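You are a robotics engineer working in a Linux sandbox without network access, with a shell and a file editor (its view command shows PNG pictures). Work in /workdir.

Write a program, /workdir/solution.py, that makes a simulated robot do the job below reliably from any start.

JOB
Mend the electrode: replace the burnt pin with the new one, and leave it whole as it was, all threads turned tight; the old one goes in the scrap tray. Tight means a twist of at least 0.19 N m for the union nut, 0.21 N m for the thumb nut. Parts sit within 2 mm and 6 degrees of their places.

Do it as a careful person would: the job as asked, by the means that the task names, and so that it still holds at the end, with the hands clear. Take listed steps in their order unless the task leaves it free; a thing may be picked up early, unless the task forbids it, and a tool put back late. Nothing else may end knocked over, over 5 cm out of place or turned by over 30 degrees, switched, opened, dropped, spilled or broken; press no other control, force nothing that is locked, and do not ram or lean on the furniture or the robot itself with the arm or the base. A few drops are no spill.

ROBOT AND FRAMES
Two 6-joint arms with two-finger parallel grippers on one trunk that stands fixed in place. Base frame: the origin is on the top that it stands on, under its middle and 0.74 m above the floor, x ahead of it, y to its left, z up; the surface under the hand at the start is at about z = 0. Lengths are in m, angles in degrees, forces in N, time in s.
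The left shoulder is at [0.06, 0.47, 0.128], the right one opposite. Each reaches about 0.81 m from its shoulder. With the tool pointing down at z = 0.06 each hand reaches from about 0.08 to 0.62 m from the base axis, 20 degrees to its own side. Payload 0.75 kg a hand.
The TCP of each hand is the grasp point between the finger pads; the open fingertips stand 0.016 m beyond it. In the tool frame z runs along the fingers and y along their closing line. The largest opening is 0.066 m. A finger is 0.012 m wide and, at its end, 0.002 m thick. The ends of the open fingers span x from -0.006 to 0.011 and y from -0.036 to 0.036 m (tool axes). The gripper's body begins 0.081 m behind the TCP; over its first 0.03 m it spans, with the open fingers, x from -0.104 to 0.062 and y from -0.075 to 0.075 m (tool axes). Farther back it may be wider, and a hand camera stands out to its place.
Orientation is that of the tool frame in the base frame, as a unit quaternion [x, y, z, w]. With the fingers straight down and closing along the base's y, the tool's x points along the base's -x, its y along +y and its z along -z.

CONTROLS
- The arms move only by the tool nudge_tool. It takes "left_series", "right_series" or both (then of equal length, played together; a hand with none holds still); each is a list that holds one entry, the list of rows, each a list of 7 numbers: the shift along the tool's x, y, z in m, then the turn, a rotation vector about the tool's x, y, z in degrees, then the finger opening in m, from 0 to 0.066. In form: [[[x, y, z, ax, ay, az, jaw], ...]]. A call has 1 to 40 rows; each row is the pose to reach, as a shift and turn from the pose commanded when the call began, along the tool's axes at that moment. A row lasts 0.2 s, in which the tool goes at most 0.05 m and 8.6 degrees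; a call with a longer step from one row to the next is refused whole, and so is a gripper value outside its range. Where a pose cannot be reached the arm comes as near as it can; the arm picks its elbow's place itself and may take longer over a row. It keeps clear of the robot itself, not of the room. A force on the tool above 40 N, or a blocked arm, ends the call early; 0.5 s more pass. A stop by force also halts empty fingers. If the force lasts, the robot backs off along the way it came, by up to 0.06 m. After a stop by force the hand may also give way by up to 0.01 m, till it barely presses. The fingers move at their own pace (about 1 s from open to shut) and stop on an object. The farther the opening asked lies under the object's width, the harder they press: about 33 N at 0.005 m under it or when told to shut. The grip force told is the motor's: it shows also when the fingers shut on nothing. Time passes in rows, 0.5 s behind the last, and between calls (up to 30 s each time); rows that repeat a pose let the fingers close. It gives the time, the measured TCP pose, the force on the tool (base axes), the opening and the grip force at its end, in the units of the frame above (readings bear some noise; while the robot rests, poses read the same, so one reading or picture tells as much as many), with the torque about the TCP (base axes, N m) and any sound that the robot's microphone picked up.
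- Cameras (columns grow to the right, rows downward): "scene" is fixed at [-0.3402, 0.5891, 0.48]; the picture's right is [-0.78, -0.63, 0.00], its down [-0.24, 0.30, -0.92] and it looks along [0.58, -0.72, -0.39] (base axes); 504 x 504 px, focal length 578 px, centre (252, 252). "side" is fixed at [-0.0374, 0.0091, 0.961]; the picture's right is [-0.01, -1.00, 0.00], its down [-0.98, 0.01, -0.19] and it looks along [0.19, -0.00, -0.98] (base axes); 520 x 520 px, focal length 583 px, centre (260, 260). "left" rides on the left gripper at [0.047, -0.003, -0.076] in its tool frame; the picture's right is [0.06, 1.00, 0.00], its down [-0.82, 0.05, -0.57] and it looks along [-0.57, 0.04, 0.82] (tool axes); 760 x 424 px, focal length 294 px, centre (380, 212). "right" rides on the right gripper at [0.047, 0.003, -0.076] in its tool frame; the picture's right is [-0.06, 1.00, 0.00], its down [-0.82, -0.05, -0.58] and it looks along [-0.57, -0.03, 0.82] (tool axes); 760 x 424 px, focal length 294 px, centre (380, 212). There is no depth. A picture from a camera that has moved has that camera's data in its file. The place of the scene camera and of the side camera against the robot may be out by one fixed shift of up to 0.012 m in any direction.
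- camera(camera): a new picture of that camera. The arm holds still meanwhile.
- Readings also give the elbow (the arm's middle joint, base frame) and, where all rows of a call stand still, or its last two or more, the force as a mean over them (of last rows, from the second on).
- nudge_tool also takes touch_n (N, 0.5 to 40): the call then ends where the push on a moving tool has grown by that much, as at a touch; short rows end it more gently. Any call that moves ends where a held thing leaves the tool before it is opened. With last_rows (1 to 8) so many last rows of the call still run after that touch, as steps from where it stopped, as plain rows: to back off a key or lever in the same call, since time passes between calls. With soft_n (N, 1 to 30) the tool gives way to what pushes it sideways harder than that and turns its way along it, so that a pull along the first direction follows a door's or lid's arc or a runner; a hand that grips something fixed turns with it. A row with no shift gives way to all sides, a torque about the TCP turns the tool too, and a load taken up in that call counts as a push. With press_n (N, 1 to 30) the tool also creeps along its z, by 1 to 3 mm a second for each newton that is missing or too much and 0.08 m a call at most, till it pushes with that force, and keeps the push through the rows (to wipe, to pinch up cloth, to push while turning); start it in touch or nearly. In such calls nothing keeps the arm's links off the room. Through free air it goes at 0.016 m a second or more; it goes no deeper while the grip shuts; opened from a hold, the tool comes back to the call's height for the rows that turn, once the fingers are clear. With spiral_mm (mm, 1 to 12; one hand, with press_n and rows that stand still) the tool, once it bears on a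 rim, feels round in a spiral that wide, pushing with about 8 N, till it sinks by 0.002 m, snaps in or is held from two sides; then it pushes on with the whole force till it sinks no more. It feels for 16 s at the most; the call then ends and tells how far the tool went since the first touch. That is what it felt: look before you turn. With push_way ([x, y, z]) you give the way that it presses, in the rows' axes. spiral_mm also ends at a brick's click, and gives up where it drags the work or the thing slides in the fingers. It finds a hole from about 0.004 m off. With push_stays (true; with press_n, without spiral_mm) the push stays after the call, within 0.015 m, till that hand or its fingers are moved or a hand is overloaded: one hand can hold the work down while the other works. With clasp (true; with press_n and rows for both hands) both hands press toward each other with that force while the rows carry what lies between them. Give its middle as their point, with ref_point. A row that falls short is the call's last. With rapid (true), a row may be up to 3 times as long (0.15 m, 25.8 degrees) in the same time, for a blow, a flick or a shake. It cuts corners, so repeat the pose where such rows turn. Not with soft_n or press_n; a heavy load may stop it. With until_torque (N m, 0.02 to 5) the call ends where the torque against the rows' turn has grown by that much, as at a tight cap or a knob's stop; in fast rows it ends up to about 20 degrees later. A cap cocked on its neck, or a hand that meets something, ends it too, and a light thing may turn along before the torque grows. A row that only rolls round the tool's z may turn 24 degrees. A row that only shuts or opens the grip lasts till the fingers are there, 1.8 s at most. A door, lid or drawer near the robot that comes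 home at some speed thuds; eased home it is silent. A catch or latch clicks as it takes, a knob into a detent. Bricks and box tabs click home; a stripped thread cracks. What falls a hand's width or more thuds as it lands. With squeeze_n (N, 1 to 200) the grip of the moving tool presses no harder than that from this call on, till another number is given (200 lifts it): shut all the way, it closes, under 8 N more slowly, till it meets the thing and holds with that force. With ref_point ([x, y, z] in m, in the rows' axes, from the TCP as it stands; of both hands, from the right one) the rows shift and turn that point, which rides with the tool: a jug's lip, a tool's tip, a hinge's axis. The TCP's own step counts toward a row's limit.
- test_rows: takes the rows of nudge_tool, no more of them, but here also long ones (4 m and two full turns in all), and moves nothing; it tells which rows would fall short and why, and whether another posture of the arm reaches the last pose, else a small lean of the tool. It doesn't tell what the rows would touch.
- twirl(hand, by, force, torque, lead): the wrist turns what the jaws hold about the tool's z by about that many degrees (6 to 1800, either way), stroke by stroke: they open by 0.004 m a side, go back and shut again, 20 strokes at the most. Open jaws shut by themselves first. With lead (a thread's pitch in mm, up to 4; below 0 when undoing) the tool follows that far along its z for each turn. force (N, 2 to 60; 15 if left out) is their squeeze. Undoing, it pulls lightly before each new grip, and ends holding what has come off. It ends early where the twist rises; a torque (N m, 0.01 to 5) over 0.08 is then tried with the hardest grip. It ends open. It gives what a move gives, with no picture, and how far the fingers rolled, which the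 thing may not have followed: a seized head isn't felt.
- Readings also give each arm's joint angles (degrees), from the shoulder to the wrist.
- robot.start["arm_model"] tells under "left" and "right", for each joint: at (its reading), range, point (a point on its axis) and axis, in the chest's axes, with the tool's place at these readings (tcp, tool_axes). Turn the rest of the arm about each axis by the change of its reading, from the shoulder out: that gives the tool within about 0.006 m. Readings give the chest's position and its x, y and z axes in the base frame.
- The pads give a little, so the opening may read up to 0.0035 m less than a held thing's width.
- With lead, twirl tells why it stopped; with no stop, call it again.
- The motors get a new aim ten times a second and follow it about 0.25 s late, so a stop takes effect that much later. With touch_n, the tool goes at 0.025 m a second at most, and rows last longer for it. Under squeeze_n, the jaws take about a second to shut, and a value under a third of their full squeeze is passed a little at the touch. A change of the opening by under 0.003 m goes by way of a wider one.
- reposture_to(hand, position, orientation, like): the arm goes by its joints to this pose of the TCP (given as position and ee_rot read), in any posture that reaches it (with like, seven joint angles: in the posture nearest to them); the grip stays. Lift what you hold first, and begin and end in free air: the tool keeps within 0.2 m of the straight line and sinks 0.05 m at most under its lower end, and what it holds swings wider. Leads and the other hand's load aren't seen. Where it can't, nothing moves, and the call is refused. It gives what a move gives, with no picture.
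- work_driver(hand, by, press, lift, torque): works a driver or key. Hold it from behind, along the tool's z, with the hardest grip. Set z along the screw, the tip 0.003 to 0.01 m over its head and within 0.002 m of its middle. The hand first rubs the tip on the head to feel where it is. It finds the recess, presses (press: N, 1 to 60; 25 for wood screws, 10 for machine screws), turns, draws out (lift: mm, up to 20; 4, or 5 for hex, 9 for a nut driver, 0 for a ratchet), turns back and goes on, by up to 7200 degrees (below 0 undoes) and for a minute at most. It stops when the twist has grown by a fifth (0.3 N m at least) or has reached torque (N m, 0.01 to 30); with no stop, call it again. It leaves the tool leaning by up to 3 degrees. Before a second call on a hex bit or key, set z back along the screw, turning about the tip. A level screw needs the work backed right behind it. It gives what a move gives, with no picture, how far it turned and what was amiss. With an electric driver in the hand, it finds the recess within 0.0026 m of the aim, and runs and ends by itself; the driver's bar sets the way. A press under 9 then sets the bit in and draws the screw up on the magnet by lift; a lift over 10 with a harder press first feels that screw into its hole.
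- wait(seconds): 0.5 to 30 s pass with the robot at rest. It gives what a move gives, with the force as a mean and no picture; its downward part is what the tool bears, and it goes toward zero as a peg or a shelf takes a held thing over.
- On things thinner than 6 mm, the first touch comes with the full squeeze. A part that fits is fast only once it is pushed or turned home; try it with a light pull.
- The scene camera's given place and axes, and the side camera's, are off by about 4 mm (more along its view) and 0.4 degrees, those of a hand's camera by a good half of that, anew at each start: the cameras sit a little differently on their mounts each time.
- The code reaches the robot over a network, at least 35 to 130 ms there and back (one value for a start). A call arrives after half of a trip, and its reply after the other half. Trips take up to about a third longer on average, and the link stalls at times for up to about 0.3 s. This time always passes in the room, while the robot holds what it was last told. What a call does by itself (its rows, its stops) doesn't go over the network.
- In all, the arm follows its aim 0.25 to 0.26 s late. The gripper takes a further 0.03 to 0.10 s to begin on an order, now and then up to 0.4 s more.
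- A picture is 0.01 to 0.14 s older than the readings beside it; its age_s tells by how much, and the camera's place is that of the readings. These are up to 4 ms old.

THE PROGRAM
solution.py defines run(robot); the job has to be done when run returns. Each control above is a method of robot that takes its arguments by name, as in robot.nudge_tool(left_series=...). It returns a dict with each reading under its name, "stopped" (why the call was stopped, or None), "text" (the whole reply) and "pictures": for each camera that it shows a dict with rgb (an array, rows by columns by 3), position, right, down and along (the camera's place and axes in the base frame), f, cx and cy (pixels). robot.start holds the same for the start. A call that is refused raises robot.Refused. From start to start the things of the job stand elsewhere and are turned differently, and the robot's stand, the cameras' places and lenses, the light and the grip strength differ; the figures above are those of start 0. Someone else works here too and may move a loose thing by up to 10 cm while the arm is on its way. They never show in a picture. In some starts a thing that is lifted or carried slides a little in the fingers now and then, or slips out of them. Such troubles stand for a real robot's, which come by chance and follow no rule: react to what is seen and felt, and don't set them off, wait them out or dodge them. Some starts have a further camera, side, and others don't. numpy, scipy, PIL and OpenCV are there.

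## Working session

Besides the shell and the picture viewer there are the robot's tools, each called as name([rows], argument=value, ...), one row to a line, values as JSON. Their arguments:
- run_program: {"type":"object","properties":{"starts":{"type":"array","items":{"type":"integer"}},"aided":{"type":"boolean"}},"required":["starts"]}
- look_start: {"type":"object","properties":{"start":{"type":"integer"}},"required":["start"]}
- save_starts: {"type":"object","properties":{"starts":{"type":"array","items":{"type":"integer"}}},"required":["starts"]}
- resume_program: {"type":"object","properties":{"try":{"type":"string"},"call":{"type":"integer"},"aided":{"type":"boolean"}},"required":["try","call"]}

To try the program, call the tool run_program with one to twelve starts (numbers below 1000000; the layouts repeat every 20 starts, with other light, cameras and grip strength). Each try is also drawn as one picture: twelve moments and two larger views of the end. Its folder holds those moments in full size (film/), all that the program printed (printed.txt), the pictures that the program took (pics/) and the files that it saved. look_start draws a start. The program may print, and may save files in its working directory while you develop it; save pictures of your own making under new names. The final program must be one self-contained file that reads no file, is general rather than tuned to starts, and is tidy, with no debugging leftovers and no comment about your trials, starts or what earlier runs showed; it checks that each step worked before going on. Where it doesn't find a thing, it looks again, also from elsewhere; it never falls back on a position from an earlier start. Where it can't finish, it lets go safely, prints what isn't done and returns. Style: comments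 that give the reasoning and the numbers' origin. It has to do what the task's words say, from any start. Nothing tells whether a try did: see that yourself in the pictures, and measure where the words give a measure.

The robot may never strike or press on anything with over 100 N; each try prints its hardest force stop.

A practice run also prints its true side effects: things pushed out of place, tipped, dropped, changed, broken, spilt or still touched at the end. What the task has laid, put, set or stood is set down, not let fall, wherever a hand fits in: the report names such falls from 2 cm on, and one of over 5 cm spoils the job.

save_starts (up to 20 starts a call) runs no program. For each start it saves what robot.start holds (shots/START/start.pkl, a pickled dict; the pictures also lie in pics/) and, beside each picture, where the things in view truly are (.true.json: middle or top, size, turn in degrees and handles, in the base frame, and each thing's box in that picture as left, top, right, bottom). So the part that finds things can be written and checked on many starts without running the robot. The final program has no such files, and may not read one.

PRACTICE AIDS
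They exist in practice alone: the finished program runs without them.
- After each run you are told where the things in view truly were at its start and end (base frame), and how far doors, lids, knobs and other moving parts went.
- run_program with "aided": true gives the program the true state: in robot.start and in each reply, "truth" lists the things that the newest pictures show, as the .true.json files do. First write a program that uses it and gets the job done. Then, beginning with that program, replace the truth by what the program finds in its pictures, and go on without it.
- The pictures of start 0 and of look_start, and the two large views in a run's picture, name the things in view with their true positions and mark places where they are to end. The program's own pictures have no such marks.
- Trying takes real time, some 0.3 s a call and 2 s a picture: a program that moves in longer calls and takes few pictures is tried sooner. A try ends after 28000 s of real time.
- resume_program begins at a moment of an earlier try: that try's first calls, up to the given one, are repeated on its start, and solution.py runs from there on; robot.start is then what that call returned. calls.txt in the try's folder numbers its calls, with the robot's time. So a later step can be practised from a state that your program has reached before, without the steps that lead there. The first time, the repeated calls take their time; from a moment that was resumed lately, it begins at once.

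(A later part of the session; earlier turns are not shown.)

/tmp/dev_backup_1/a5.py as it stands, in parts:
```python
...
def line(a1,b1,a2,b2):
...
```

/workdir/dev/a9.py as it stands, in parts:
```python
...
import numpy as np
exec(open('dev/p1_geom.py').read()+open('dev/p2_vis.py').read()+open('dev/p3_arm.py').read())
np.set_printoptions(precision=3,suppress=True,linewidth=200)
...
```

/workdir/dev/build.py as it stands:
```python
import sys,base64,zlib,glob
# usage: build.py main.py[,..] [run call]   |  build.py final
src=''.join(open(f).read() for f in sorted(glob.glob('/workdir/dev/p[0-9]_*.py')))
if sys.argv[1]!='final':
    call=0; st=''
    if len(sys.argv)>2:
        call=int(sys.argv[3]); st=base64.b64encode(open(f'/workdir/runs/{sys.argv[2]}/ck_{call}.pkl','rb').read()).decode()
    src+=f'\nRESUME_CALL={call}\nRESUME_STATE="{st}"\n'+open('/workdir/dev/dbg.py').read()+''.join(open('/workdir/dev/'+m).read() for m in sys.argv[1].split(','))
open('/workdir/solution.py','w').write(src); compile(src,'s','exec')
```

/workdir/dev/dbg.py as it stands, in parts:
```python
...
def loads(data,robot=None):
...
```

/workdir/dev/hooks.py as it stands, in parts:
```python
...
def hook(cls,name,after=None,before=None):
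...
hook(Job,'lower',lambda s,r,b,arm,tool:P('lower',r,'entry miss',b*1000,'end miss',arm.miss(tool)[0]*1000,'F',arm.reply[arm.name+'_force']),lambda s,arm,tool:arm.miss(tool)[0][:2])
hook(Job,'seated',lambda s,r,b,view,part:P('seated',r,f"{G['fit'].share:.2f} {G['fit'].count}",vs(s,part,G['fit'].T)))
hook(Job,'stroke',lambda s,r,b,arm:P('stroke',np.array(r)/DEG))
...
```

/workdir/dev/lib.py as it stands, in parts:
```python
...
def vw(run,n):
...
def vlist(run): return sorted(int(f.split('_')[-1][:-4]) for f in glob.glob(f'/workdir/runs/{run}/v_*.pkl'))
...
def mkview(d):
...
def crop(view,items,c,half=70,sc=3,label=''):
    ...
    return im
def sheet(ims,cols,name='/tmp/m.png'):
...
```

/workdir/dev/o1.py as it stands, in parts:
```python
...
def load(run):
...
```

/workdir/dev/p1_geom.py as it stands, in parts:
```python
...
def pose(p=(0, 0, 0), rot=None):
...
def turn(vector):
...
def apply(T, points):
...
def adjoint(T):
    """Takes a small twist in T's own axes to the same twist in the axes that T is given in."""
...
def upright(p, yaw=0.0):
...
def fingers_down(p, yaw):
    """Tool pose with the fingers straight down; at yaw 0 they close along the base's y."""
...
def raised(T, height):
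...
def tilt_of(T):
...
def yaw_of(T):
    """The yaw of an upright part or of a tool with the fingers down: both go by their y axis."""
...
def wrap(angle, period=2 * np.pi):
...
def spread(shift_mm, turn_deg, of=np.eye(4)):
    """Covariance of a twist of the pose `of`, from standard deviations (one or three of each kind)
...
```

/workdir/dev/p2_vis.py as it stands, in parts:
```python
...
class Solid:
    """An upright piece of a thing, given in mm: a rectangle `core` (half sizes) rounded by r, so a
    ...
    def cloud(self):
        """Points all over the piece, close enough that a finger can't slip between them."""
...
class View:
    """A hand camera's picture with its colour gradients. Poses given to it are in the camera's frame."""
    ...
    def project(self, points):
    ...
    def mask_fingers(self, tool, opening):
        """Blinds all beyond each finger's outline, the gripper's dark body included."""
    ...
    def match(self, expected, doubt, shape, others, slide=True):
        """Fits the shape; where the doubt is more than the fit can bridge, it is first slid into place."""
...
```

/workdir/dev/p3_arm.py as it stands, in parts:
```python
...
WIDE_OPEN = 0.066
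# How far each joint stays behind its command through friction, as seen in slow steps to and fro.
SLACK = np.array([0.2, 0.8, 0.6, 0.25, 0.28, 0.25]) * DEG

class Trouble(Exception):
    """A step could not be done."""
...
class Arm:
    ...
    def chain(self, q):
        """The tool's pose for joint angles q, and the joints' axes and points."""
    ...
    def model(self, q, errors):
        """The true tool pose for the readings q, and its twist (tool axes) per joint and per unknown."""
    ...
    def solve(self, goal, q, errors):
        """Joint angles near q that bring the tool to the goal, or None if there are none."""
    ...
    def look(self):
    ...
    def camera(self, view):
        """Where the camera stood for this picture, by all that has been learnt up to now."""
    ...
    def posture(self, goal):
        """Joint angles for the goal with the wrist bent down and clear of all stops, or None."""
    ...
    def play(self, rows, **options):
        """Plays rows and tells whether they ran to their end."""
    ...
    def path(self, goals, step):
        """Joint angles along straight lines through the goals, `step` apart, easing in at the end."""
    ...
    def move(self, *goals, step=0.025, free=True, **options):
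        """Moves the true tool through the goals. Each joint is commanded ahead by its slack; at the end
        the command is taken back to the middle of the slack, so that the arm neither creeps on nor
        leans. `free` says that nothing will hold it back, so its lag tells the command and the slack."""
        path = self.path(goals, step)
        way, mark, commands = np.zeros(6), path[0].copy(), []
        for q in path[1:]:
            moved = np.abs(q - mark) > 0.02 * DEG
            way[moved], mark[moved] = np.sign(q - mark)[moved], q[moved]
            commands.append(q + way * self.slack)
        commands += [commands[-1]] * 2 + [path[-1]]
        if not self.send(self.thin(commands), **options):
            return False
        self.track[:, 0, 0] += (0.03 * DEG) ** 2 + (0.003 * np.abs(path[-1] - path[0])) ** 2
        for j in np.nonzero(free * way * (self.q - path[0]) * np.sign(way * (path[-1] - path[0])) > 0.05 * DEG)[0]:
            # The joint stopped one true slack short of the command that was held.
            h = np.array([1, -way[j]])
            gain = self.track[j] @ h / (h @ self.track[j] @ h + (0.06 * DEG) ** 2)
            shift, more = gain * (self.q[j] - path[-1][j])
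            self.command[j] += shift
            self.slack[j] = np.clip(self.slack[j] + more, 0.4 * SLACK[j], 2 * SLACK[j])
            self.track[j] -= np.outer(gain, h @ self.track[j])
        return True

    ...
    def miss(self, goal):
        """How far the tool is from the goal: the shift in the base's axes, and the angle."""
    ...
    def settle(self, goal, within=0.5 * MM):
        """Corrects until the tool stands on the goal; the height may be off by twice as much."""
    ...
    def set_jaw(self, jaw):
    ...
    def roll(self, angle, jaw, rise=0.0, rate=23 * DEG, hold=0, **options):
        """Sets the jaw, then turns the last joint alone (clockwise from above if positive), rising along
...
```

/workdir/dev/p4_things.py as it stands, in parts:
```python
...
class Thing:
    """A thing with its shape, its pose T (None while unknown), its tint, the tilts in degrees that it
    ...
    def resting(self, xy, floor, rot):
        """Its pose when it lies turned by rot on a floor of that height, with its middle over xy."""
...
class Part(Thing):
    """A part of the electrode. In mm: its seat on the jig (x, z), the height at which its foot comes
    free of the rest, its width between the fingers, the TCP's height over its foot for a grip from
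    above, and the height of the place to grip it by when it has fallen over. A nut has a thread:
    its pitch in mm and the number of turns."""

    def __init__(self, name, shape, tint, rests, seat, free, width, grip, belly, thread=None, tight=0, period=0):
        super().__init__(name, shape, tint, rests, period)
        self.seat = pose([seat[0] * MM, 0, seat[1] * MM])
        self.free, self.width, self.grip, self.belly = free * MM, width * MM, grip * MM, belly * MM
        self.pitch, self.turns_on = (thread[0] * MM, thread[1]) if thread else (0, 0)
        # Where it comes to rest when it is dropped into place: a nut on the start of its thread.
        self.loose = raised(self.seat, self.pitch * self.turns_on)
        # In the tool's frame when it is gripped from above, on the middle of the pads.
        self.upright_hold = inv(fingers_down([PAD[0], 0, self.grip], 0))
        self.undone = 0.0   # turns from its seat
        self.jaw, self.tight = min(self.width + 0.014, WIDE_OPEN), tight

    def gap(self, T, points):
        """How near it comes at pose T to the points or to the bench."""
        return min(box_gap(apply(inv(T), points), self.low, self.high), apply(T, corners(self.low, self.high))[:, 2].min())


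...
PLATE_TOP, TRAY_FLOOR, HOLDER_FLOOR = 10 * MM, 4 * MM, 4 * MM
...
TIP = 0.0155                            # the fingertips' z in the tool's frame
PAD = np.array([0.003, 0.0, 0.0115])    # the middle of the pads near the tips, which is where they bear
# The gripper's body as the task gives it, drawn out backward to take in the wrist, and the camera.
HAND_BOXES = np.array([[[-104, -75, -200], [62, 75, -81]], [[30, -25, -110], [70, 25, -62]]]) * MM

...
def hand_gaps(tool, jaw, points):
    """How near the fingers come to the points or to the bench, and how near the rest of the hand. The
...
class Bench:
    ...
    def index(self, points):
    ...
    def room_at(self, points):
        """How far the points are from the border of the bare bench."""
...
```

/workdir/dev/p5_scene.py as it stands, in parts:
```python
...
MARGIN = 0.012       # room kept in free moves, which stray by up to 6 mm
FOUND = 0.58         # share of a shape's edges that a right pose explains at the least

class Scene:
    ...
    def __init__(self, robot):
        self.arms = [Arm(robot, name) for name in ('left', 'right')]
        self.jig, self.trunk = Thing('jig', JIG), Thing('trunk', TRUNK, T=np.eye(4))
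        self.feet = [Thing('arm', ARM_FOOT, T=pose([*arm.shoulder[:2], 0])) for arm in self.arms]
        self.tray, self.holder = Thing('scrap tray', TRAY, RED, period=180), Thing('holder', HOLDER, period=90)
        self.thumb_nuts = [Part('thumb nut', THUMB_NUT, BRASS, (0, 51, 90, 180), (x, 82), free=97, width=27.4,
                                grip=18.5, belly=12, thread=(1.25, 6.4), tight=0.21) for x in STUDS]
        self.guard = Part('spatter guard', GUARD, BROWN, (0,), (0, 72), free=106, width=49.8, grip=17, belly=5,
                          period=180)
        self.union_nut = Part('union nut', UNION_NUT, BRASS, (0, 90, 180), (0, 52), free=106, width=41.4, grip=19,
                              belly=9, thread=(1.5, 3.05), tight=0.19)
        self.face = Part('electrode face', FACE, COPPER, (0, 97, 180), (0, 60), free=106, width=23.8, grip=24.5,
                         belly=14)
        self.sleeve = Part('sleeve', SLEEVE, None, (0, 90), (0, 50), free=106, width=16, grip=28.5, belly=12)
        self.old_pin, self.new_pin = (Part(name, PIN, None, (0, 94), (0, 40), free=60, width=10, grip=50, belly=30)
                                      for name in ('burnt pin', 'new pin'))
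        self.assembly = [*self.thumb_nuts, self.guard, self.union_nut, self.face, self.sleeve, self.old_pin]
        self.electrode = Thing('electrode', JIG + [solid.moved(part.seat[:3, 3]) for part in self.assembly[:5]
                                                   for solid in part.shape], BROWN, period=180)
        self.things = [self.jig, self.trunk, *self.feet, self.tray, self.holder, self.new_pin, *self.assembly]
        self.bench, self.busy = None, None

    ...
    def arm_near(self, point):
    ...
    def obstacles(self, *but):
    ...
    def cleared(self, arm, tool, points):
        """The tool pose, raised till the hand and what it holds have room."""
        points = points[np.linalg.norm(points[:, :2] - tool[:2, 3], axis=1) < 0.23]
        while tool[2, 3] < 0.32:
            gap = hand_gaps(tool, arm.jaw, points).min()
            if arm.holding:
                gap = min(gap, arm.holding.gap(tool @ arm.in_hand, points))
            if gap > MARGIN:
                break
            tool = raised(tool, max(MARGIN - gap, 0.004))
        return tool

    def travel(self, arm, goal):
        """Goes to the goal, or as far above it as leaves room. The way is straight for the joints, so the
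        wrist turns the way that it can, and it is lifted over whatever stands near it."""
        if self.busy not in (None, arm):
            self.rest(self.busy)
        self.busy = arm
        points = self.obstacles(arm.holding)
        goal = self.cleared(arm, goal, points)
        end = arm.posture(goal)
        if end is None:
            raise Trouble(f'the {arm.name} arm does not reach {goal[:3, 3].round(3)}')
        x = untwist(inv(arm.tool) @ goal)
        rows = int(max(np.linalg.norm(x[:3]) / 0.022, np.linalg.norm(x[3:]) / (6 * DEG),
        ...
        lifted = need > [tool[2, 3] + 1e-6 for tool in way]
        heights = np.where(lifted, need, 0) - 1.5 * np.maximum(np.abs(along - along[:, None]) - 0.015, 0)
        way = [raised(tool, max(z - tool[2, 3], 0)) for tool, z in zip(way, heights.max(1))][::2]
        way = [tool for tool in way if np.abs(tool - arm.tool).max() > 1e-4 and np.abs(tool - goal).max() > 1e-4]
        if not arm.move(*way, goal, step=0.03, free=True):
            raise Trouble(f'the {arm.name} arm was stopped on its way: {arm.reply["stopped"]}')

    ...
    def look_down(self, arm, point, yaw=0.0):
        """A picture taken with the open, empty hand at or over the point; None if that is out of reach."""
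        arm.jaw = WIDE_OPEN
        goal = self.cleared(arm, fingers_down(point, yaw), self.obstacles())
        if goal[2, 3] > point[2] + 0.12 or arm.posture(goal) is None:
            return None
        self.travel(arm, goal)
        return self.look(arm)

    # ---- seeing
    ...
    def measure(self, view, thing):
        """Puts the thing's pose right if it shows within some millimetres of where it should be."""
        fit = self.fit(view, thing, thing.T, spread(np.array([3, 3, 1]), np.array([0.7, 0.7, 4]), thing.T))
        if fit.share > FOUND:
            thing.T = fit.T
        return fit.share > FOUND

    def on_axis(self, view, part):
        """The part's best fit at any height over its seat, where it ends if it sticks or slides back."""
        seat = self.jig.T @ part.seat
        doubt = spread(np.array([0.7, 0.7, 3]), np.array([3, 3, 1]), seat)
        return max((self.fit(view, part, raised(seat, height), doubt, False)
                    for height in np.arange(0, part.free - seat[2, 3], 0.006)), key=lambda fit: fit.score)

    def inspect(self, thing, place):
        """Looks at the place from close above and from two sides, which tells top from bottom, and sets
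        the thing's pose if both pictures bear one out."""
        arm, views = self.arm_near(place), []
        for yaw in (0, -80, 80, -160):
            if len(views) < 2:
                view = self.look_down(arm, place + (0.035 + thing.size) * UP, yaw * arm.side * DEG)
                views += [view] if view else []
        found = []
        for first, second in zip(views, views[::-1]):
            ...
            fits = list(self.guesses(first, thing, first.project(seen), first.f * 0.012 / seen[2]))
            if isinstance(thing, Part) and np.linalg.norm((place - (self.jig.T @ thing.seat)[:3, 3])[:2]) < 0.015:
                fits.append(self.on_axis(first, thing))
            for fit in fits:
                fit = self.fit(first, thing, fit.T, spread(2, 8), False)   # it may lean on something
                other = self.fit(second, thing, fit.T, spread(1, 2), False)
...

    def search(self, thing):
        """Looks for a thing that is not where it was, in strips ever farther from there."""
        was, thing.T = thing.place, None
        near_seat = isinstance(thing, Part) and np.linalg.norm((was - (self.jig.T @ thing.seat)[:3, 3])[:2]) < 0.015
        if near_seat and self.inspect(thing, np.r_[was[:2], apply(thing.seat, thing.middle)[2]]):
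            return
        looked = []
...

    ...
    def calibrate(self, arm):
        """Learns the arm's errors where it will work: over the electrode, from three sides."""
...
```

```bash
cd /workdir/dev; python3 - <<'E'
def sub(f,a,b,n=1):
    s=open(f).read(); assert s.count(a)==n,(f,a[:60],s.count(a)); open(f,'w').write(s.replace(a,b))
# ---- tracker
sub('p3_arm.py','SLACK = np.array([0.2, 0.8, 0.6, 0.25, 0.28, 0.25]) * DEG','SLACK = np.array([0.15, 0.65, 0.42, 0.15, 0.25, 0.2]) * DEG')
sub('p3_arm.py','''        self.track[:, 0, 0] += (0.03 * DEG) ** 2 + (0.003 * np.abs(path[-1] - path[0])) ** 2
        for j in np.nonzero(free * way * (self.q - path[0]) * np.sign(way * (path[-1] - path[0])) > 0.05 * DEG)[0]:
            # The joint stopped one true slack short of the command that was held.
''','''        self.track[:, 0, 0] += (0.04 * DEG) ** 2 + (0.004 * np.abs(path[-1] - path[0])) ** 2
        self.track[:, 1, 1] += (0.03 * SLACK) ** 2
        for j in np.nonzero(free * way)[0]:
            # The joint stopped one true slack short of the command that was held.
''')
sub('p3_arm.py','self.slack[j] = np.clip(self.slack[j] + more, 0.4 * SLACK[j], 2 * SLACK[j])','self.slack[j] = np.clip(self.slack[j] + more, 0.5 * SLACK[j], 2.5 * SLACK[j])')
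# ---- hand
sub('p4_things.py','''# The gripper's body as the task gives it, drawn out backward to take in the wrist, and the camera.
HAND_BOXES = np.array([[[-104, -75, -200], [62, 75, -81]], [[30, -25, -110], [70, 25, -62]]]) * MM''',
'''# The gripper's body fills the span that the task gives only as a cross, as pictures of it show: the
# fingers' rail, the wrist with its bracket, and the camera.
HAND_BOXES = np.array([[[-32, -75, -112], [34, 75, -68]], [[-104, -32, -200], [45, 32, -81]],
                       [[30, -15, -110], [62, 15, -62]]]) * MM''')
# ---- scene
sub('p5_scene.py','''FOUND = 0.58 ''','''CRUISE = 0.075       # m over the bench for longer ways: above any loose thing, wherever it has been moved to
FOUND = 0.58 ''')
sub('p5_scene.py','''        heights = np.where(lifted, need, 0) - 1.5 * np.maximum(np.abs(along - along[:, None]) - 0.015, 0)
        way = [raised(tool, max(z - tool[2, 3], 0)) for tool, z in zip(way, heights.max(1))][::2]
''','''        heights = (np.where(lifted, need, 0) - 1.5 * np.maximum(np.abs(along - along[:, None]) - 0.015, 0)).max(1)
        if along[-1] > 0.03:
            heights = np.maximum(heights, CRUISE + (arm.holding.grip if arm.holding else TIP))
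        way = [raised(tool, max(z - tool[2, 3], 0)) for tool, z in zip(way, heights)][::2]
''')
sub('p5_scene.py',"arm.move(*way, goal, step=0.03, free=True)","arm.move(*way, goal, step=0.03)")
sub('p5_scene.py','''        """A picture taken with the open, empty hand at or over the point; None if that is out of reach."""
        arm.jaw = WIDE_OPEN
        goal = self.cleared(arm, fingers_down(point, yaw), self.obstacles())
        if goal[2, 3] > point[2] + 0.12 or arm.posture(goal) is None:
            return None
        self.travel(arm, goal)
        return self.look(arm)
''','''        """A picture taken with the open, empty hand at the point, or raised and turned from there as
        little as gives it room; None if that is out of reach."""
        arm.jaw = WIDE_OPEN
        points = self.obstacles()
        goals = [self.cleared(arm, fingers_down(point, yaw + more * DEG), points) for more in (0, 40, -40, 80, -80)]
        for goal in sorted(goals, key=lambda goal: goal[2, 3] + 0.04 * abs(wrap(yaw_of(goal) - yaw))):
            if goal[2, 3] < min(point[2] + 0.12, CEILING) and arm.posture(goal) is not None:
                self.travel(arm, goal)
                return self.look(arm)
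        return None
''')
sub('p5_scene.py',"while tool[2, 3] < 0.32:","while tool[2, 3] < CEILING:")
sub('p5_scene.py',"FOUND = 0.58 ","CEILING = 0.32       # m: about as high as the hands reach with the fingers down\nFOUND = 0.58 ")
sub('p5_scene.py','''        fit = self.fit(view, thing, thing.T, spread(np.array([3, 3, 1]), np.array([0.7, 0.7, 4]), thing.T))
        if fit.share > FOUND:
            thing.T = fit.T
        return fit.share > FOUND

''','''        fit = self.fit(view, thing, thing.T, spread(np.array([3, 3, 1]), np.array([0.7, 0.7, 4]), thing.T))
        # A part on its seat has no more than 2 mm of play.
        found = fit.share > FOUND and (not self.at_seat(thing) or self.at_seat(thing, fit.T))
        if found:
            thing.T = fit.T
        return found

    def at_seat(self, thing, T=None, within=(0.0025, 0.002)):
        """Whether the thing is a part that lies so near its seat, across the axis and along it."""
        if not isinstance(thing, Part):
            return False
        off = ((thing.T if T is None else T) - self.jig.T @ thing.seat)[:3, 3]
        return np.hypot(*off[:2]) < within[0] and abs(off[2]) < within[1]

    def seated(self, view, part):
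        """Whether the picture shows the part on its seat."""
        seat = self.jig.T @ part.seat
        fit = self.fit(view, part, seat, spread(np.array([0.7, 0.7, 3]), np.array([3, 3, 1]), seat), False)
        return fit.share > FOUND - 0.08 and self.at_seat(part, fit.T, (0.002, 0.0015)) and tilt_of(fit.T) < 5 * DEG

''')
sub('p5_scene.py',"if isinstance(thing, Part) and np.linalg.norm((place - (self.jig.T @ thing.seat)[:3, 3])[:2]) < 0.015:","if self.at_seat(thing, pose(place), OVER_SEAT):")
sub('p5_scene.py','''        near_seat = isinstance(thing, Part) and np.linalg.norm((was - (self.jig.T @ thing.seat)[:3, 3])[:2]) < 0.015
        if near_seat and self.inspect(thing, np.r_[was[:2], apply(thing.seat, thing.middle)[2]]):
''','''        if self.at_seat(thing, pose(was), OVER_SEAT) and self.inspect(thing, apply(self.jig.T @ thing.seat, thing.middle)):
''')
sub('p5_scene.py',"CEILING = 0.32 ","OVER_SEAT = (0.015, 1)   # so near a part's axis, at any height, it may have slid back onto the jig\nCEILING = 0.32 ")
E
cat > p6_job.py <<'E'


# ---------------------------------------------------------------- the job

UPRIGHT = 12 * DEG    # a part that tilts less than this stands on its foot, or falls onto it
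SLOW = 0.006          # m a row, for a part that slides on a stud, on the pin or in the bore
ON_AXIS = (0.004, 1)  # so near its own axis, at any height, a part is guided by the jig


class Job(Scene):

    # ---- choosing grips and places

    def roomiest(self, arm, part, choices, points, room=0.005):
        """Of (tool pose, drawback) pairs, the one that best weighs the room for the hand, on its way straight
        down too, against the drawback (in m of room). None if none is within reach and leaves the
        gripper's body that `room`."""
        points = points[np.linalg.norm(points[:, :2] - choices[0][0][:2, 3], axis=1) < 0.25]
        rated = []
        for tool, drawback in choices:
            fingers, body = np.min([hand_gaps(raised(tool, height), part.jaw, points)
                                    for height in np.arange(0, 0.08, 0.015)], axis=0)
            if fingers > 0.001 and body > room:
                rated.append((2 * min(fingers, 0.006) + min(body, 0.02) - drawback, tool))
        rated.sort(key=lambda pair: -pair[0])
        return next((tool for _, tool in rated if arm.posture(tool) is not None), None)

    def hold_for(self, arm, part, T, in_hand, room=0.005):
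        """The tool pose for the part at T, turned about the vertical in any way that makes no difference to it."""
        choices = []
        for spin in np.arange(0, 360, part.period or 30) * DEG:
            yaw = spin if part.period else spin - yaw_of(T @ inv(in_hand))
            tool = upright(T[:3, 3], yaw) @ pose(rot=T[:3, :3]) @ inv(in_hand)
            # Turned a little toward the far side, the last joint has the most room and the camera a free view.
            drawback = 0.002 * abs(wrap(yaw_of(tool) + arm.side * 10 * DEG))
            choices.append((tool, drawback + (0.05 if part.period and arm.holding and spin else 0)))
        return self.roomiest(arm, part, choices, self.obstacles(part), room)

    def grip_for(self, arm, part):
        """The grip from above for a part that stands; None if it has fallen over or is hemmed in."""
        if not isinstance(part, Part) or tilt_of(part.T) > UPRIGHT:
            return None
        return self.hold_for(arm, part, upright(part.T[:3, 3], yaw_of(part.T)), part.upright_hold)

    def free_places(self, arm, part):
        """Poses for the part on bare bench on the arm's side, the nearest first. Each leaves 25 mm for the
        fingers all round, and 40 mm to the bench's border."""
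        points = self.obstacles(part)
        taken = cKDTree(points[points[:, 2] < 0.15, :2])
        cells = self.bench.cells[::2, ::2].reshape(-1, 3)
        cells = cells[((cells - self.jig.place)[:, 1] * arm.side > 0) & (self.bench.room_at(cells) > 0.05)]
        cells = cells[taken.query(cells[:, :2])[0] > 0.03]
        for cell in cells[np.argsort(np.linalg.norm(cells - part.place * [1, 1, 0], axis=1))]:
            for spin in (0, np.pi / 2)[:2 if part.period else 1]:
                T = upright(cell, yaw_of(self.jig.T) + spin)
                outline = apply(T, part.cloud[::3])
                if self.bench.room_at(outline).min() > 0.04 and taken.query(outline[:, :2])[0].min() > 0.025:
                    yield T

    def place_for(self, arm):
        """A pose on the bench for the held part, as nearly upright as the hand has ample room for."""
        part = arm.holding
        part.T = arm.tool @ arm.in_hand
        level = turn(np.arctan2(part.T[1, 2], part.T[0, 2]) * UP)
        for tilt in sorted(rest + more for rest in part.rests for more in (0, 5, 10)):
            rot = level @ turn([0, tilt * DEG - tilt_of(part.T), 0]) @ level.T @ part.T[:3, :3]
            for place in itertools.islice(self.free_places(arm, part), 0, 400, 1 if tilt_of(part.T) < UPRIGHT else 20):
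                T = place if part.period else part.resting(place[:3, 3], 0, rot)
                if self.hold_for(arm, part, T, arm.in_hand, 0.018 if tilt_of(part.T) < UPRIGHT else 0.008) is not None:
                    return T
        raise Trouble(f'there is no room on the bench for the {part.name}')

    # ---- taking up

    def hover(self, arm, thing):
        """A picture from over the thing; from over its grip if it is a part that stands."""
        grip = self.grip_for(arm, thing)
        if grip is not None:
            return self.look_down(arm, grip[:3, 3] + 0.045 * UP, yaw_of(grip))
        return self.look_down(arm, thing.place + (0.035 + thing.size) * UP, -arm.side * np.pi / 2)

    def locate(self, thing, lean=0.0):
        """Makes sure where the thing is now, and gives the arm for it: the nearer one, reckoned from `lean`
        to the left of it."""
        for _ in range(3):
            arm = self.arm_near(thing.place + [0, lean, 0])
            if not arm.practised:
                self.calibrate(arm)
            if not thing.astray:
                view = self.hover(arm, thing)
                if view and self.measure(view, thing):
                    return arm
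            self.search(thing)
            thing.astray = False
        raise Trouble(f'the {thing.name} cannot be made out')

    def grasp(self, arm, part, grip):
        """Brings the open fingers straight down round the part."""
        arm.jaw = part.jaw
        shift, angle = arm.miss(grip)
        if np.hypot(*shift[:2]) > 0.008 or angle > 8 * DEG:
            self.travel(arm, raised(grip, 0.04))
        arm.settle(raised(grip, max(arm.tool[2, 3] - grip[2, 3], 0)), 2 * MM)
        arm.move(grip, step=0.008, touch_n=25)
        if arm.tool[2, 3] > grip[2, 3] + 0.007:
            raise Trouble(f'the fingers do not get down to the {part.name}')
        arm.settle(grip, 0.8 * MM)

    def close_on(self, arm, part):
        arm.set_jaw(0)
        if not -0.0045 < arm.opening - part.width < 0.002:   # the pads give by up to 3.5 mm
            raise Trouble(f'the fingers did not close on the {part.name}')
        arm.holding, arm.in_hand = part, inv(arm.tool) @ part.T
        arm.in_hand[1, 3] -= apply(arm.in_hand, np.array([0, 0, part.belly]))[1]   # the fingers centre it

    def take(self, part, lean=0.0):
        """Finds the part, stands it up or unscrews it as need be, and lifts it clear. Gives the arm."""
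        for _ in range(5):
            arm = self.locate(part, lean)
            grip = self.grip_for(arm, part)
            if grip is not None:
                break
            self.stand_up(arm, part)
        else:
            raise Trouble(f'the {part.name} will not stand')
        part.T = upright(part.T[:3, 3], yaw_of(part.T))
        on_jig = self.at_seat(part, within=ON_AXIS)
        self.grasp(arm, part, grip)
        if on_jig and part.pitch:
            self.unscrew(arm, part)
        else:
            self.close_on(arm, part)
        if on_jig:
            self.draw_off(arm)
        else:
            arm.move(raised(arm.tool, 0.02), step=SLOW)
        return arm

    def draw_off(self, arm):
        """Lifts the held part along its axis till it is free. Rubbing on the loose part inside it, it can take
        that one along; so partway up it is moved round in a small circle, which lets that drop back."""
        part = arm.holding
        foot = arm.tool @ arm.in_hand

        def tool_at(height):
            return pose([*(self.jig.T @ part.seat)[:2, 3], height], foot[:3, :3]) @ inv(arm.in_hand)

        inner = next((other for other in self.core[self.core.index(part) + 1:] if self.at_seat(other)), None) \
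            if part in self.core else None
        for _ in range(3):
            if inner:
                partway = tool_at(part.seat[2, 3] + part.parted)
                arm.move(partway, step=SLOW, touch_n=25)
                arm.move(*(pose([0.0015 * np.cos(a), 0.0015 * np.sin(a), 0]) @ partway
                           for a in np.arange(9) * np.pi / 4), free=False)
                arm.settle(partway, 0.8 * MM)
            arm.move(tool_at(part.free + 0.008), step=SLOW)
            if not inner or self.seated(self.look(arm), inner):
                return
        inner.astray = True

    def stand_up(self, arm, part):
        """Grips a fallen part with the hand leaning toward its top, and sets it down on free bench with the
        hand leaning the other way; that turns it by up to 90 degrees. One that stands hemmed in is
        fetched out in the same way."""
        tilt, axis, belly = tilt_of(part.T), part.T[:3, 2], apply(part.T, np.array([0, 0, part.belly]))
        headings = [np.arctan2(axis[1], axis[0])] if np.sin(tilt) > np.sin(UPRIGHT) else np.arange(12) * np.pi / 6
        if part.period:
            headings = [yaw_of(part.T), yaw_of(part.T) + np.pi]
        choices = [(pose(belly, turn(heading * UP) @ turn([0, lean, 0])) @ fingers_down([0, 0, 0], flip) @ pose(-PAD),
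                    0.06 * abs(min(tilt, 45 * DEG) - lean))
                   for heading in headings for flip in (0, np.pi) for lean in np.arange(-30, 46, 5) * DEG]
        grip = self.roomiest(arm, part, choices, self.obstacles(part))
        if grip is None:
            raise Trouble(f'there is no room to grip the {part.name}')
        self.grasp(arm, part, grip)
        self.close_on(arm, part)
        arm.move(raised(arm.tool, 0.02), step=SLOW)
        self.put_aside(arm)

    # ---- setting down

    def check_hold(self, view):
        """Finds how the part sits in the fingers. It can slide along the pads and swing about the line
        between them; where it doesn't show as it was, larger slides and swings are tried."""
        arm, part = view.arm, view.arm.holding
        about_pads = adjoint(inv(arm.in_hand) @ pose(PAD))
        doubt = about_pads @ spread(np.array([1.5, 0.4, 2]), np.array([0.7, 3, 0.7])) @ about_pads.T

        def fit_from(swing, x, z):
            in_hand = pose(PAD + [x * MM, 0, z * MM], turn([0, swing * DEG, 0])) @ pose(-PAD) @ arm.in_hand
            return view.match(inv(arm.lens) @ in_hand, doubt, part.shape, (), False)

        fit = fit_from(0, 0, 0)
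        if fit.share < FOUND + 0.04:
            fit = max([fit] + [fit_from(swing, x, z) for swing in (-24, -12, 0, 12, 24)
                               for x, z in ((0, 0), (-5, 0), (5, 0), (0, 5), (0, -5))], key=lambda fit: fit.score)
        if fit.share > FOUND - 0.08:
            arm.in_hand = arm.lens @ fit.T

    def lower(self, arm, tool):
        """Goes straight down to the tool pose and 1.5 mm beyond; tells whether the part got there."""
        for _ in range(3):
            before = arm.tool[2, 3]
            arm.move(raised(tool, -0.0015), step=0.005, free=False, touch_n=15)
            if arm.tool[2, 3] < tool[2, 3] + 0.0005 or arm.tool[2, 3] > before - 0.001:
                break
        return arm.tool[2, 3] < tool[2, 3] + 0.003

    def put(self, arm, T, entry, within):
        """Brings the part to T, straight down from `entry` above it, where it is lined up to `within`, and
        lets go. Tells whether it got there; if not, it is still held."""
        part = arm.holding
        tool = self.hold_for(arm, part, T, arm.in_hand)
        if tool is not None:
            self.travel(arm, raised(tool, entry))
            self.check_hold(self.look(arm))
            tool = self.hold_for(arm, part, T, arm.in_hand)
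        if tool is None:
            return False
        if arm.miss(tool)[1] > 8 * DEG:
            self.travel(arm, raised(tool, entry))
        arm.settle(raised(tool, entry), within)
        if not self.lower(arm, tool):
            return False
        self.release(arm)
        return True

    def release(self, arm):
        part, arm.holding = arm.holding, None
        part.T = arm.tool @ arm.in_hand
        arm.set_jaw(part.jaw)

    def withdraw(self, arm):
        arm.move(raised(arm.tool, 0.04), step=0.01)

    def put_aside(self, arm):
        """Sets the held part on free bench. A place where it meets something is kept clear of from then on."""
        for _ in range(3):
            T = self.place_for(arm)
            done = self.put(arm, T, 0.012, 2 * MM)
            self.withdraw(arm)
            if done:
                return
            self.things.append(Thing('something', [Solid(0, 28, 15, '', hollow=True)], T=pose(T[:3, 3] * [1, 1, 0])))
        raise Trouble(f'the {arm.holding.name} cannot be set down')

    # ---- threads

    def stroke(self, arm):
        """The range of the last joint through which the hand can roll here, clear of the trunk and the leaflet."""
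        points = np.vstack([apply(self.trunk.T, self.trunk.cloud), self.bench.cloud])
        ends = []
        for way in (-1, 1):
            angle = 0
            while abs(arm.rolled + angle + way * 3 * DEG) < 166 * DEG and hand_gaps(
                    arm.tool @ upright([0, 0, 0], angle + way * 3 * DEG), WIDE_OPEN, points)[1] > MARGIN:
                angle += way * 3 * DEG
            ends.append(arm.rolled + angle)
        if ends[1] - ends[0] < np.pi / 2:
            raise Trouble('the hand has no room to turn')
        return ends

    def centre(self, arm, nut, turns, within=0.8 * MM, offset=0.0):
        """Sets the open fingers round the nut as it stands so many turns above its seat."""
        height = nut.grip + nut.pitch * np.clip(turns, 0, nut.turns_on)
        arm.settle(fingers_down((self.jig.T @ nut.seat)[:3, 3] + height * UP, yaw_of(arm.tool)) @ pose([-offset, 0, 0]),
                   within)

    def unscrew(self, arm, nut):
        """Undoes the nut, stroke by stroke, till it follows a light pull. Ends holding it."""
        loosely, start = nut.width + 0.007, arm.rolled
        low, high = self.stroke(arm)
        for _ in range(4):
            goal = nut.undone + max(nut.turns_on - nut.undone, 0.5) + 0.4
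            while nut.undone < goal - 0.01:
                angle = min(high - low, (goal - nut.undone) * 2 * np.pi)
                arm.roll(low + angle - arm.rolled, loosely)
                self.centre(arm, nut, nut.undone, 1.2 * MM)
                arm.roll(-angle, 0, nut.pitch * angle / (2 * np.pi))
                if arm.opening < nut.width - 0.0045:
                    raise Trouble(f'the fingers missed the {nut.name}')
                nut.undone += angle / (2 * np.pi)
            arm.roll(start - arm.rolled, loosely)
            self.centre(arm, nut, nut.turns_on, offset=PAD[0])
            nut.T = self.jig.T @ nut.loose
            self.close_on(arm, nut)
            # The soft arm may trail by 6 mm, so a free nut rises by at least half of this.
            held = arm.tool
            arm.move(raised(held, 0.012), step=SLOW, free=False, touch_n=20)
            if arm.tool[2, 3] > held[2, 3] + 0.005:
                return
            arm.move(held, free=False)
            arm.holding = None
        raise Trouble(f'the {nut.name} does not come off')

    def screw_on(self, arm, nut):
        """Runs the nut down till the twist rises, then tightens it in small steps."""
        loosely, turns, idle = nut.width + 0.007, 0, []
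        low, high = self.stroke(arm)
        angle = high - low
        # The thread may take up to one turn to catch. Strokes that can reach the seat go at half the speed,
        # since a stop takes effect 0.25 s late.
        while turns < nut.turns_on + 2.5:
            arm.roll(low - arm.rolled, loosely)
            self.centre(arm, nut, nut.turns_on - max(turns - 0.5, 0), 1.2 * MM)
            turns += angle / (2 * np.pi)
            nut.undone = max(nut.turns_on - turns, 0)
            if not arm.roll(angle, 0, -nut.pitch * angle / (2 * np.pi), until_torque=0.1,
                            rate=(23 if turns < nut.turns_on - 0.3 else 12) * DEG):
                turns -= (high - arm.rolled) / (2 * np.pi)
                if turns > nut.turns_on - 0.6:
                    break
            else:
                idle.append(arm.torque)
        else:
            raise Trouble(f'the {nut.name} does not run down')
        self.tighten(arm, nut, max(np.median(idle), 0) if idle else 0.05, (low + high) / 2)

    def tighten(self, arm, nut, idle, middle):
        """The twist is the wrist's torque less that of free running. It is brought 0.1 N m above what is asked,
        five times the reading's noise. It grows by about 0.017 N m a degree."""
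        for _ in range(3):
            arm.roll(middle - 30 * DEG - arm.rolled, nut.width + 0.007)
            self.centre(arm, nut, 0, offset=PAD[0])   # off the pads' middle, the nut walks out under this load
            arm.set_jaw(0)
            twists = [0.0]
            while arm.rolled < middle + 30 * DEG and np.mean(twists[-2:]) < nut.tight + 0.1:
                arm.roll(np.clip((nut.tight + 0.1 - twists[-1]) / 0.035, 1.5, 5) * DEG, 0, hold=2)
                twists.append(arm.torque - idle)
            arm.set_jaw(nut.jaw)
            if max(np.convolve(twists, [0.5, 0.5], 'valid')) > nut.tight + 0.06:
                return
        raise Trouble(f'the {nut.name} does not come tight')

    # ---- the steps

    def lay_aside(self, part):
        arm = self.take(part, -self.tray_side * 0.02)
        self.put_aside(arm)
        self.locate(part)

    def scrap(self, pin):
        self.locate(self.tray)
        arm = self.take(pin, self.tray_side * 0.09)
        if not self.put(arm, upright(self.tray.T[:3, 3] * [1, 1, 0] + TRAY_FLOOR * UP), 0.03, 2 * MM):
            raise Trouble(f'the {pin.name} does not go down into the tray')
        self.withdraw(arm)
        self.locate(pin)
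        if not self.in_tray(pin):
            raise Trouble(f'the {pin.name} is not in the tray')

    def in_tray(self, pin):
        return (np.abs(apply(inv(self.tray.T) @ pin.T, pin.cloud))[:, :2] < self.tray.high[:2]).all()

    def install(self, part):
        arm = self.take(part)
        T = self.jig.T @ part.loose
        for _ in range(3):
            if self.put(arm, T, part.free + 0.004 - T[2, 3], 0.4 * MM):
                break
            if self.at_seat(part, arm.tool @ arm.in_hand, ON_AXIS):
                self.draw_off(arm)
        else:
            raise Trouble(f'the {part.name} does not go down into its place')
        if part.pitch:
            part.undone = part.turns_on
            self.screw_on(arm, part)
        self.withdraw(arm)
        part.T = self.jig.T @ part.seat
        if not self.seated(self.hover(arm, part), part):
            part.astray = True
            raise Trouble(f'the {part.name} is not on its seat')

    def free_hand(self, arm):
        """After trouble: a part still held is left on the jig if it is caught there, else set on the bench."""
        part = arm.holding
        if part:
            part.T = arm.tool @ arm.in_hand
            caught = self.at_seat(part, within=ON_AXIS) and part.T[2, 3] < part.free - 0.003
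            if arm.opening > 0.003 and not caught:
                try:
                    return self.put_aside(arm)
                except Slipped:
                    part.T = arm.tool @ arm.in_hand
                except Trouble:   # with no better place, it goes down where it is
                    arm.move(raised(arm.tool, -apply(arm.tool @ arm.in_hand, part.cloud)[:, 2].min()),
                             step=SLOW, free=False, touch_n=12)
            self.release(arm)
            part.astray = True
        elif arm.jaw == 0:
            arm.set_jaw(arm.opening + 0.01)
        self.withdraw(arm)

    def do(self, step, part):
        for _ in range(4):
            try:
                return step(part)
            except Trouble as trouble:
                print(f'{trouble}; trying again')
                if self.busy:
                    self.free_hand(self.busy)
        raise Trouble(f'gave up on the {part.name}')

    def steps(self):
        self.tray_side = np.sign((self.tray.place - self.jig.place)[1])
        nuts = sorted(self.thumb_nuts, key=lambda nut: -self.tray_side * nut.place[1])
        covers = [*nuts, self.guard, self.union_nut, self.face, self.sleeve]
        return ([(self.lay_aside, part) for part in covers] + [(self.scrap, self.old_pin)]
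                + [(self.install, part) for part in [self.new_pin, *covers[::-1]]])
E
python3 - <<'E'
import os; os.chdir('/workdir/dev')
def sub(f,a,b,n=1):
    s=open(f).read(); assert s.count(a)==n,(f,a[:60],s.count(a)); open(f,'w').write(s.replace(a,b))
sub('p4_things.py','''    above, and the height of the place to grip it by when it has fallen over. A nut has a thread:
    its pitch in mm and the number of turns."""

    def __init__(self, name, shape, tint, rests, seat, free, width, grip, belly, thread=None, tight=0, period=0):''','''    above, the height of the place to grip it by when it has fallen over, and the lift at which the
    loose part inside it, if taken along, can still drop back. A nut has a thread: its pitch in mm
    and the number of turns."""

    def __init__(self, name, shape, tint, rests, seat, free, width, grip, belly, parted=0, thread=None, tight=0,
                 period=0):''')
sub('p4_things.py',"self.free, self.width, self.grip, self.belly = free * MM, width * MM, grip * MM, belly * MM","self.free, self.width, self.grip, self.belly, self.parted = np.array([free, width, grip, belly, parted]) * MM")
sub('p5_scene.py',"belly=9, thread","belly=9, parted=29, thread")
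sub('p5_scene.py',"belly=14)","belly=14, parted=20)")
sub('p5_scene.py',"grip=28.5, belly=12)","grip=28.5, belly=12,\n                           parted=14)")
sub('p5_scene.py',"        self.electrode = Thing(","        self.core = [self.union_nut, self.face, self.sleeve, self.old_pin, self.new_pin]   # each lies round the next\n        self.electrode = Thing(")
sub('hooks.py',"hook(Job,'seated'","hook(Scene,'seated'")
E
python3 build.py hooks.py && echo ok
```

```text
ok
```

```bash
cd /workdir/dev; python3 - <<'E'
import os; os.chdir('/workdir/dev')
def sub(f,a,b,n=1):
    s=open(f).read(); assert s.count(a)==n,(f,a[:60],s.count(a)); open(f,'w').write(s.replace(a,b))
sub('p6_job.py','''        for _ in range(3):
            if inner:
                partway = tool_at(part.seat[2, 3] + part.parted)
                arm.move(partway, step=SLOW, touch_n=25)
''','''        partway = tool_at(part.seat[2, 3] + part.parted)
        for again in range(3):
            if inner and (again or arm.tool[2, 3] < partway[2, 3]):
                arm.move(partway, step=SLOW, free=not again, touch_n=12 if again else 30)
''')
E
cat > o2.py <<'E'
import sys,json; sys.path.insert(0,'/workdir/dev')
from lib import *
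np.set_printoptions(precision=2,suppress=True,linewidth=200)
job=loads(open('/workdir/runs/013_start14/ck_154.pkl','rb').read())[0]
arm=job.arms[1]; d=vw('013_start14',163); arm.errors=d['errors']
ims=[]
for run in ('014_start14','015_start14'):
    for f in sorted(glob.glob(f'/workdir/runs/{run}/pics/*right.png')):
        j=json.load(open(f[:-4]+'.json')); rgb=cv2.imread(f)[...,::-1]
        v=View(dict(rgb=rgb,f=j['f'],cx=380,cy=212))
        cam=pose(j['position'],np.c_[j['right'],j['down'],j['along']])
        # read tool from read camera, via picture 163
        f0=[g for g in sorted(glob.glob('/workdir/runs/013_start14/pics/*right.json'))]
        if 'M' not in globals():
            for g in f0:
                if np.abs(cv2.imread(g[:-5]+'.png')[...,::-1].astype(int)-d['rgb']).mean()<0.5:
                    j0=json.load(open(g)); M=inv(arm.chain(d['q'])[0])@pose(j0['position'],np.c_[j0['right'],j0['down'],j0['along']])
        T=cam@inv(M); T[:3,:3]=Rotation.from_matrix(T[:3,:3]).as_matrix()
        q=arm.solve(T,vw('013_start14',156)['q'],np.zeros(20)); arm.q=q; v.arm,v.q,v.opening=arm,q,0.0233; v.mask_fingers(inv(arm.lens),0.0233)
        job.face.T=arm.tool@d['in_hand']
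        seat=job.jig.T@job.sleeve.seat
        fit=job.fit(v,job.sleeve,seat,spread(np.array([0.7,0.7,3]),np.array([3,3,1]),seat),False)
        print(f[-30:],job.face.T[:3,3]*1000,job.seated(v,job.sleeve),fit.share,fit.count,(fit.T-seat)[:3,3]*1000,tilt_of(fit.T)/DEG)
        c=inv(arm.camera(v)); ims.append(crop(v,[(SLEEVE,c@fit.T),(FACE,c@job.face.T)],v.project(apply(c@seat,np.array([0,0,.03]))),50,3))
sheet(ims,4)
for ck in sorted(glob.glob('/workdir/runs/013_start1/ck_*.pkl'))[-1:]:
    job=loads(open(ck,'rb').read())[0]
    for arm in job.arms:
        for nut in [job.union_nut,*job.thumb_nuts]:
            q=arm.posture(fingers_down((job.jig.T@nut.seat)[:3,3]+nut.grip*UP,0))
            if q is not None: arm.q=q; print(arm.name,nut.name,np.array(job.stroke(arm))/DEG, (inv(job.trunk.T)@job.jig.T)[:2,3])
E
python3 o2.py
```

```text
014_start14/pics/198_right.png [151.68  13.28  99.37] True 0.8540981609757102 18 [0.01 0.34 1.08] 1.5889122592848368
014_start14/pics/201_right.png [151.49  13.96 101.11] True 0.8706503246198747 15 [0.07 0.5  1.15] 1.6370210685461943
014_start14/pics/204_right.png [151.59  14.59 118.21] True 0.782872981830624 47 [-0.1  -0.54  0.3 ] 0.7149308732593351
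015_start14/pics/200_right.png [151.68  15.04 105.35] False 0.6441866638023491 19 [0.26 0.09 1.65] 1.8903256949445102
left union nut [-139.99  -28.99] [ 0.1 -0. ]
left thumb nut [-163.39   46.61] [ 0.1 -0. ]
left thumb nut [-164.46   93.54] [ 0.1 -0. ]
right union nut [ 29.63 140.63] [ 0.1 -0. ]
right thumb nut [-92.83 165.17] [ 0.1 -0. ]
right thumb nut [-46.06 163.94] [ 0.1 -0. ]
```

View /tmp/m.png

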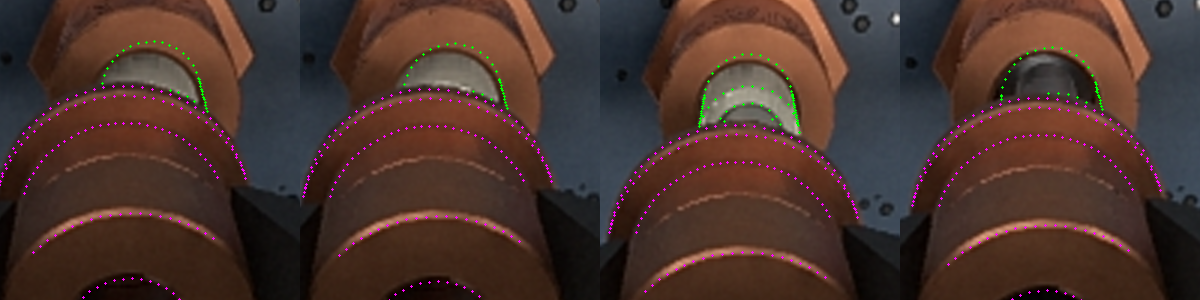

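```bash
cd /workdir/dev; cat > o3.py <<'E'
import sys,json; sys.path.insert(0,'/workdir/dev')
from lib import *
np.set_printoptions(precision=2,suppress=True,linewidth=200)
TR=[Solid(0, 50, 48, 'tb'), Solid(50, 95, 40, 't')] + [Solid(z, z + 15, 18, 't', at=(-0.42 * (z - 68), 0)) for z in range(95, 400, 15)]
ims=[]
for run in ('013_start1','013_start14'):
    ck=sorted(glob.glob(f'/workdir/runs/{run}/ck_*.pkl'),key=lambda f:int(f.split('_')[-1][:-4]))[-1]
    job=loads(open(ck,'rb').read())[0]
    print(run,vlist(run)[:12],job.trunk.T[:3,3]*1000,job.jig.T[:3,3]*1000)
    for n in [vlist(run)[2],vlist(run)[5]]:
        d=vw(run,n); arm=[a for a in job.arms if a.name==d['arm']][0]
        cam=arm.model(d['q'],arm.errors)[0]@arm.lens; v=mkview(d); im=np.clip(d['rgb'][...,::-1]*1.5,0,255).astype(np.uint8).copy()
        for s in TR:
            for z in (s.z0,s.z1):
                P=apply(inv(cam)@job.trunk.T,s.rim(s.at,s.core,s.r,z,0.003)[0]); P=P[P[:,2]>0.02]
                for u in v.project(P): cv2.circle(im,tuple(np.clip(u,-999,1999).round().astype(int).tolist()),0,(0,255,0),-1)
        ims.append(im)
sheet(ims,2)
E
python3 o3.py
```

```text
013_start1 [4, 6, 8, 11, 13, 15, 17, 19, 21, 23, 67, 73] [-9.89 -6.68  0.19] [87.06 -9.31  0.  ]
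013_start14 [4, 6, 8, 11, 13, 15, 18, 20, 22, 24, 50, 57] [-4.57 18.33  0.04] [151.49  17.48   0.  ]
```

View /tmp/m.png

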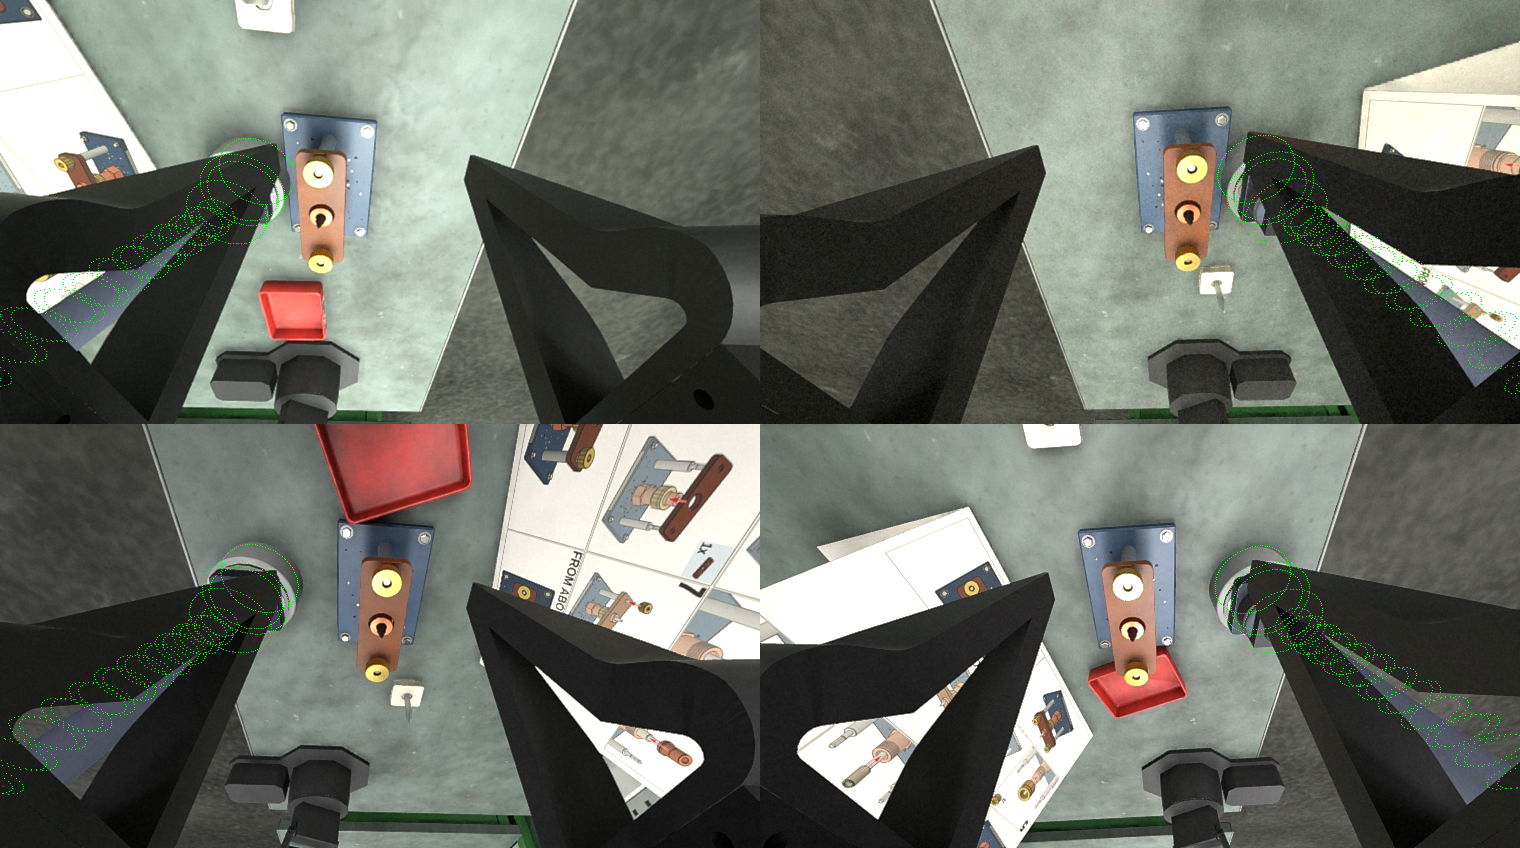

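```bash
cd /workdir/dev; cat > o4.py <<'E'
import sys,json; sys.path.insert(0,'/workdir/dev')
from lib import *
np.set_printoptions(precision=1,suppress=True,linewidth=200)
ims=[]
# rectify onto the plane y=0
xs=np.arange(-0.2,0.12,0.001); zs=np.arange(0.42,-0.01,-0.001)
X,Z=np.meshgrid(xs,zs); P=np.stack([X,0*X,Z],-1)
def deco(im):
    im=np.clip(im*1.6,0,255).astype(np.uint8)
    for z in range(0,420,50): cv2.line(im,(0,420-z),(320,420-z),(90,90,0),1)
    for x in range(-200,120,50): cv2.line(im,(x+200,0),(x+200,430),(90,90,0),1)
    cv2.line(im,(200-8,420-95),(int(200-.42*345),0),(0,255,0),1)
    return im
for f in ['/workdir/runs/016_start14/pics/210_scene.png']+[sorted(glob.glob(f'/workdir/shots/{s}/**/*scene.png',recursive=True))[0] for s in (1,5,3)]:
    j=json.load(open(f[:-4]+'.json')); d=P-np.array(j['position']); uv=np.stack([d@j['right'],d@j['down']],-1)/(d@j['along'])[...,None]*j['f']+[j['cx'],j['cy']]
    ims.append(deco(cv2.remap(cv2.imread(f),uv[...,0].astype('f'),uv[...,1].astype('f'),cv2.INTER_LINEAR))); print(j['position'])
for run in ('013_start1','013_start14'):
    ck=sorted(glob.glob(f'/workdir/runs/{run}/ck_*.pkl'),key=lambda f:int(f.split('_')[-1][:-4]))[-1]
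    job=loads(open(ck,'rb').read())[0]
    for n in [vlist(run)[1],vlist(run)[4]]:
        d=vw(run,n); arm=[a for a in job.arms if a.name==d['arm']][0]
        cam=arm.model(d['q'],arm.errors)[0]@arm.lens; v=mkview(d); uv=v.project(apply(inv(cam)@job.trunk.T,P))
        ims.append(deco(cv2.remap(d['rgb'][...,::-1].copy(),uv[...,0].astype('f'),uv[...,1].astype('f'),cv2.INTER_LINEAR)))
sheet(ims,4)
E
python3 o4.py
```

```text
[-0.6322, 0.7945, 0.3876]
[0.7023, -0.5488, 0.4916]
[0.9327, -0.8348, 0.4428]
[-0.8015, -1.0726, 0.5618]
```

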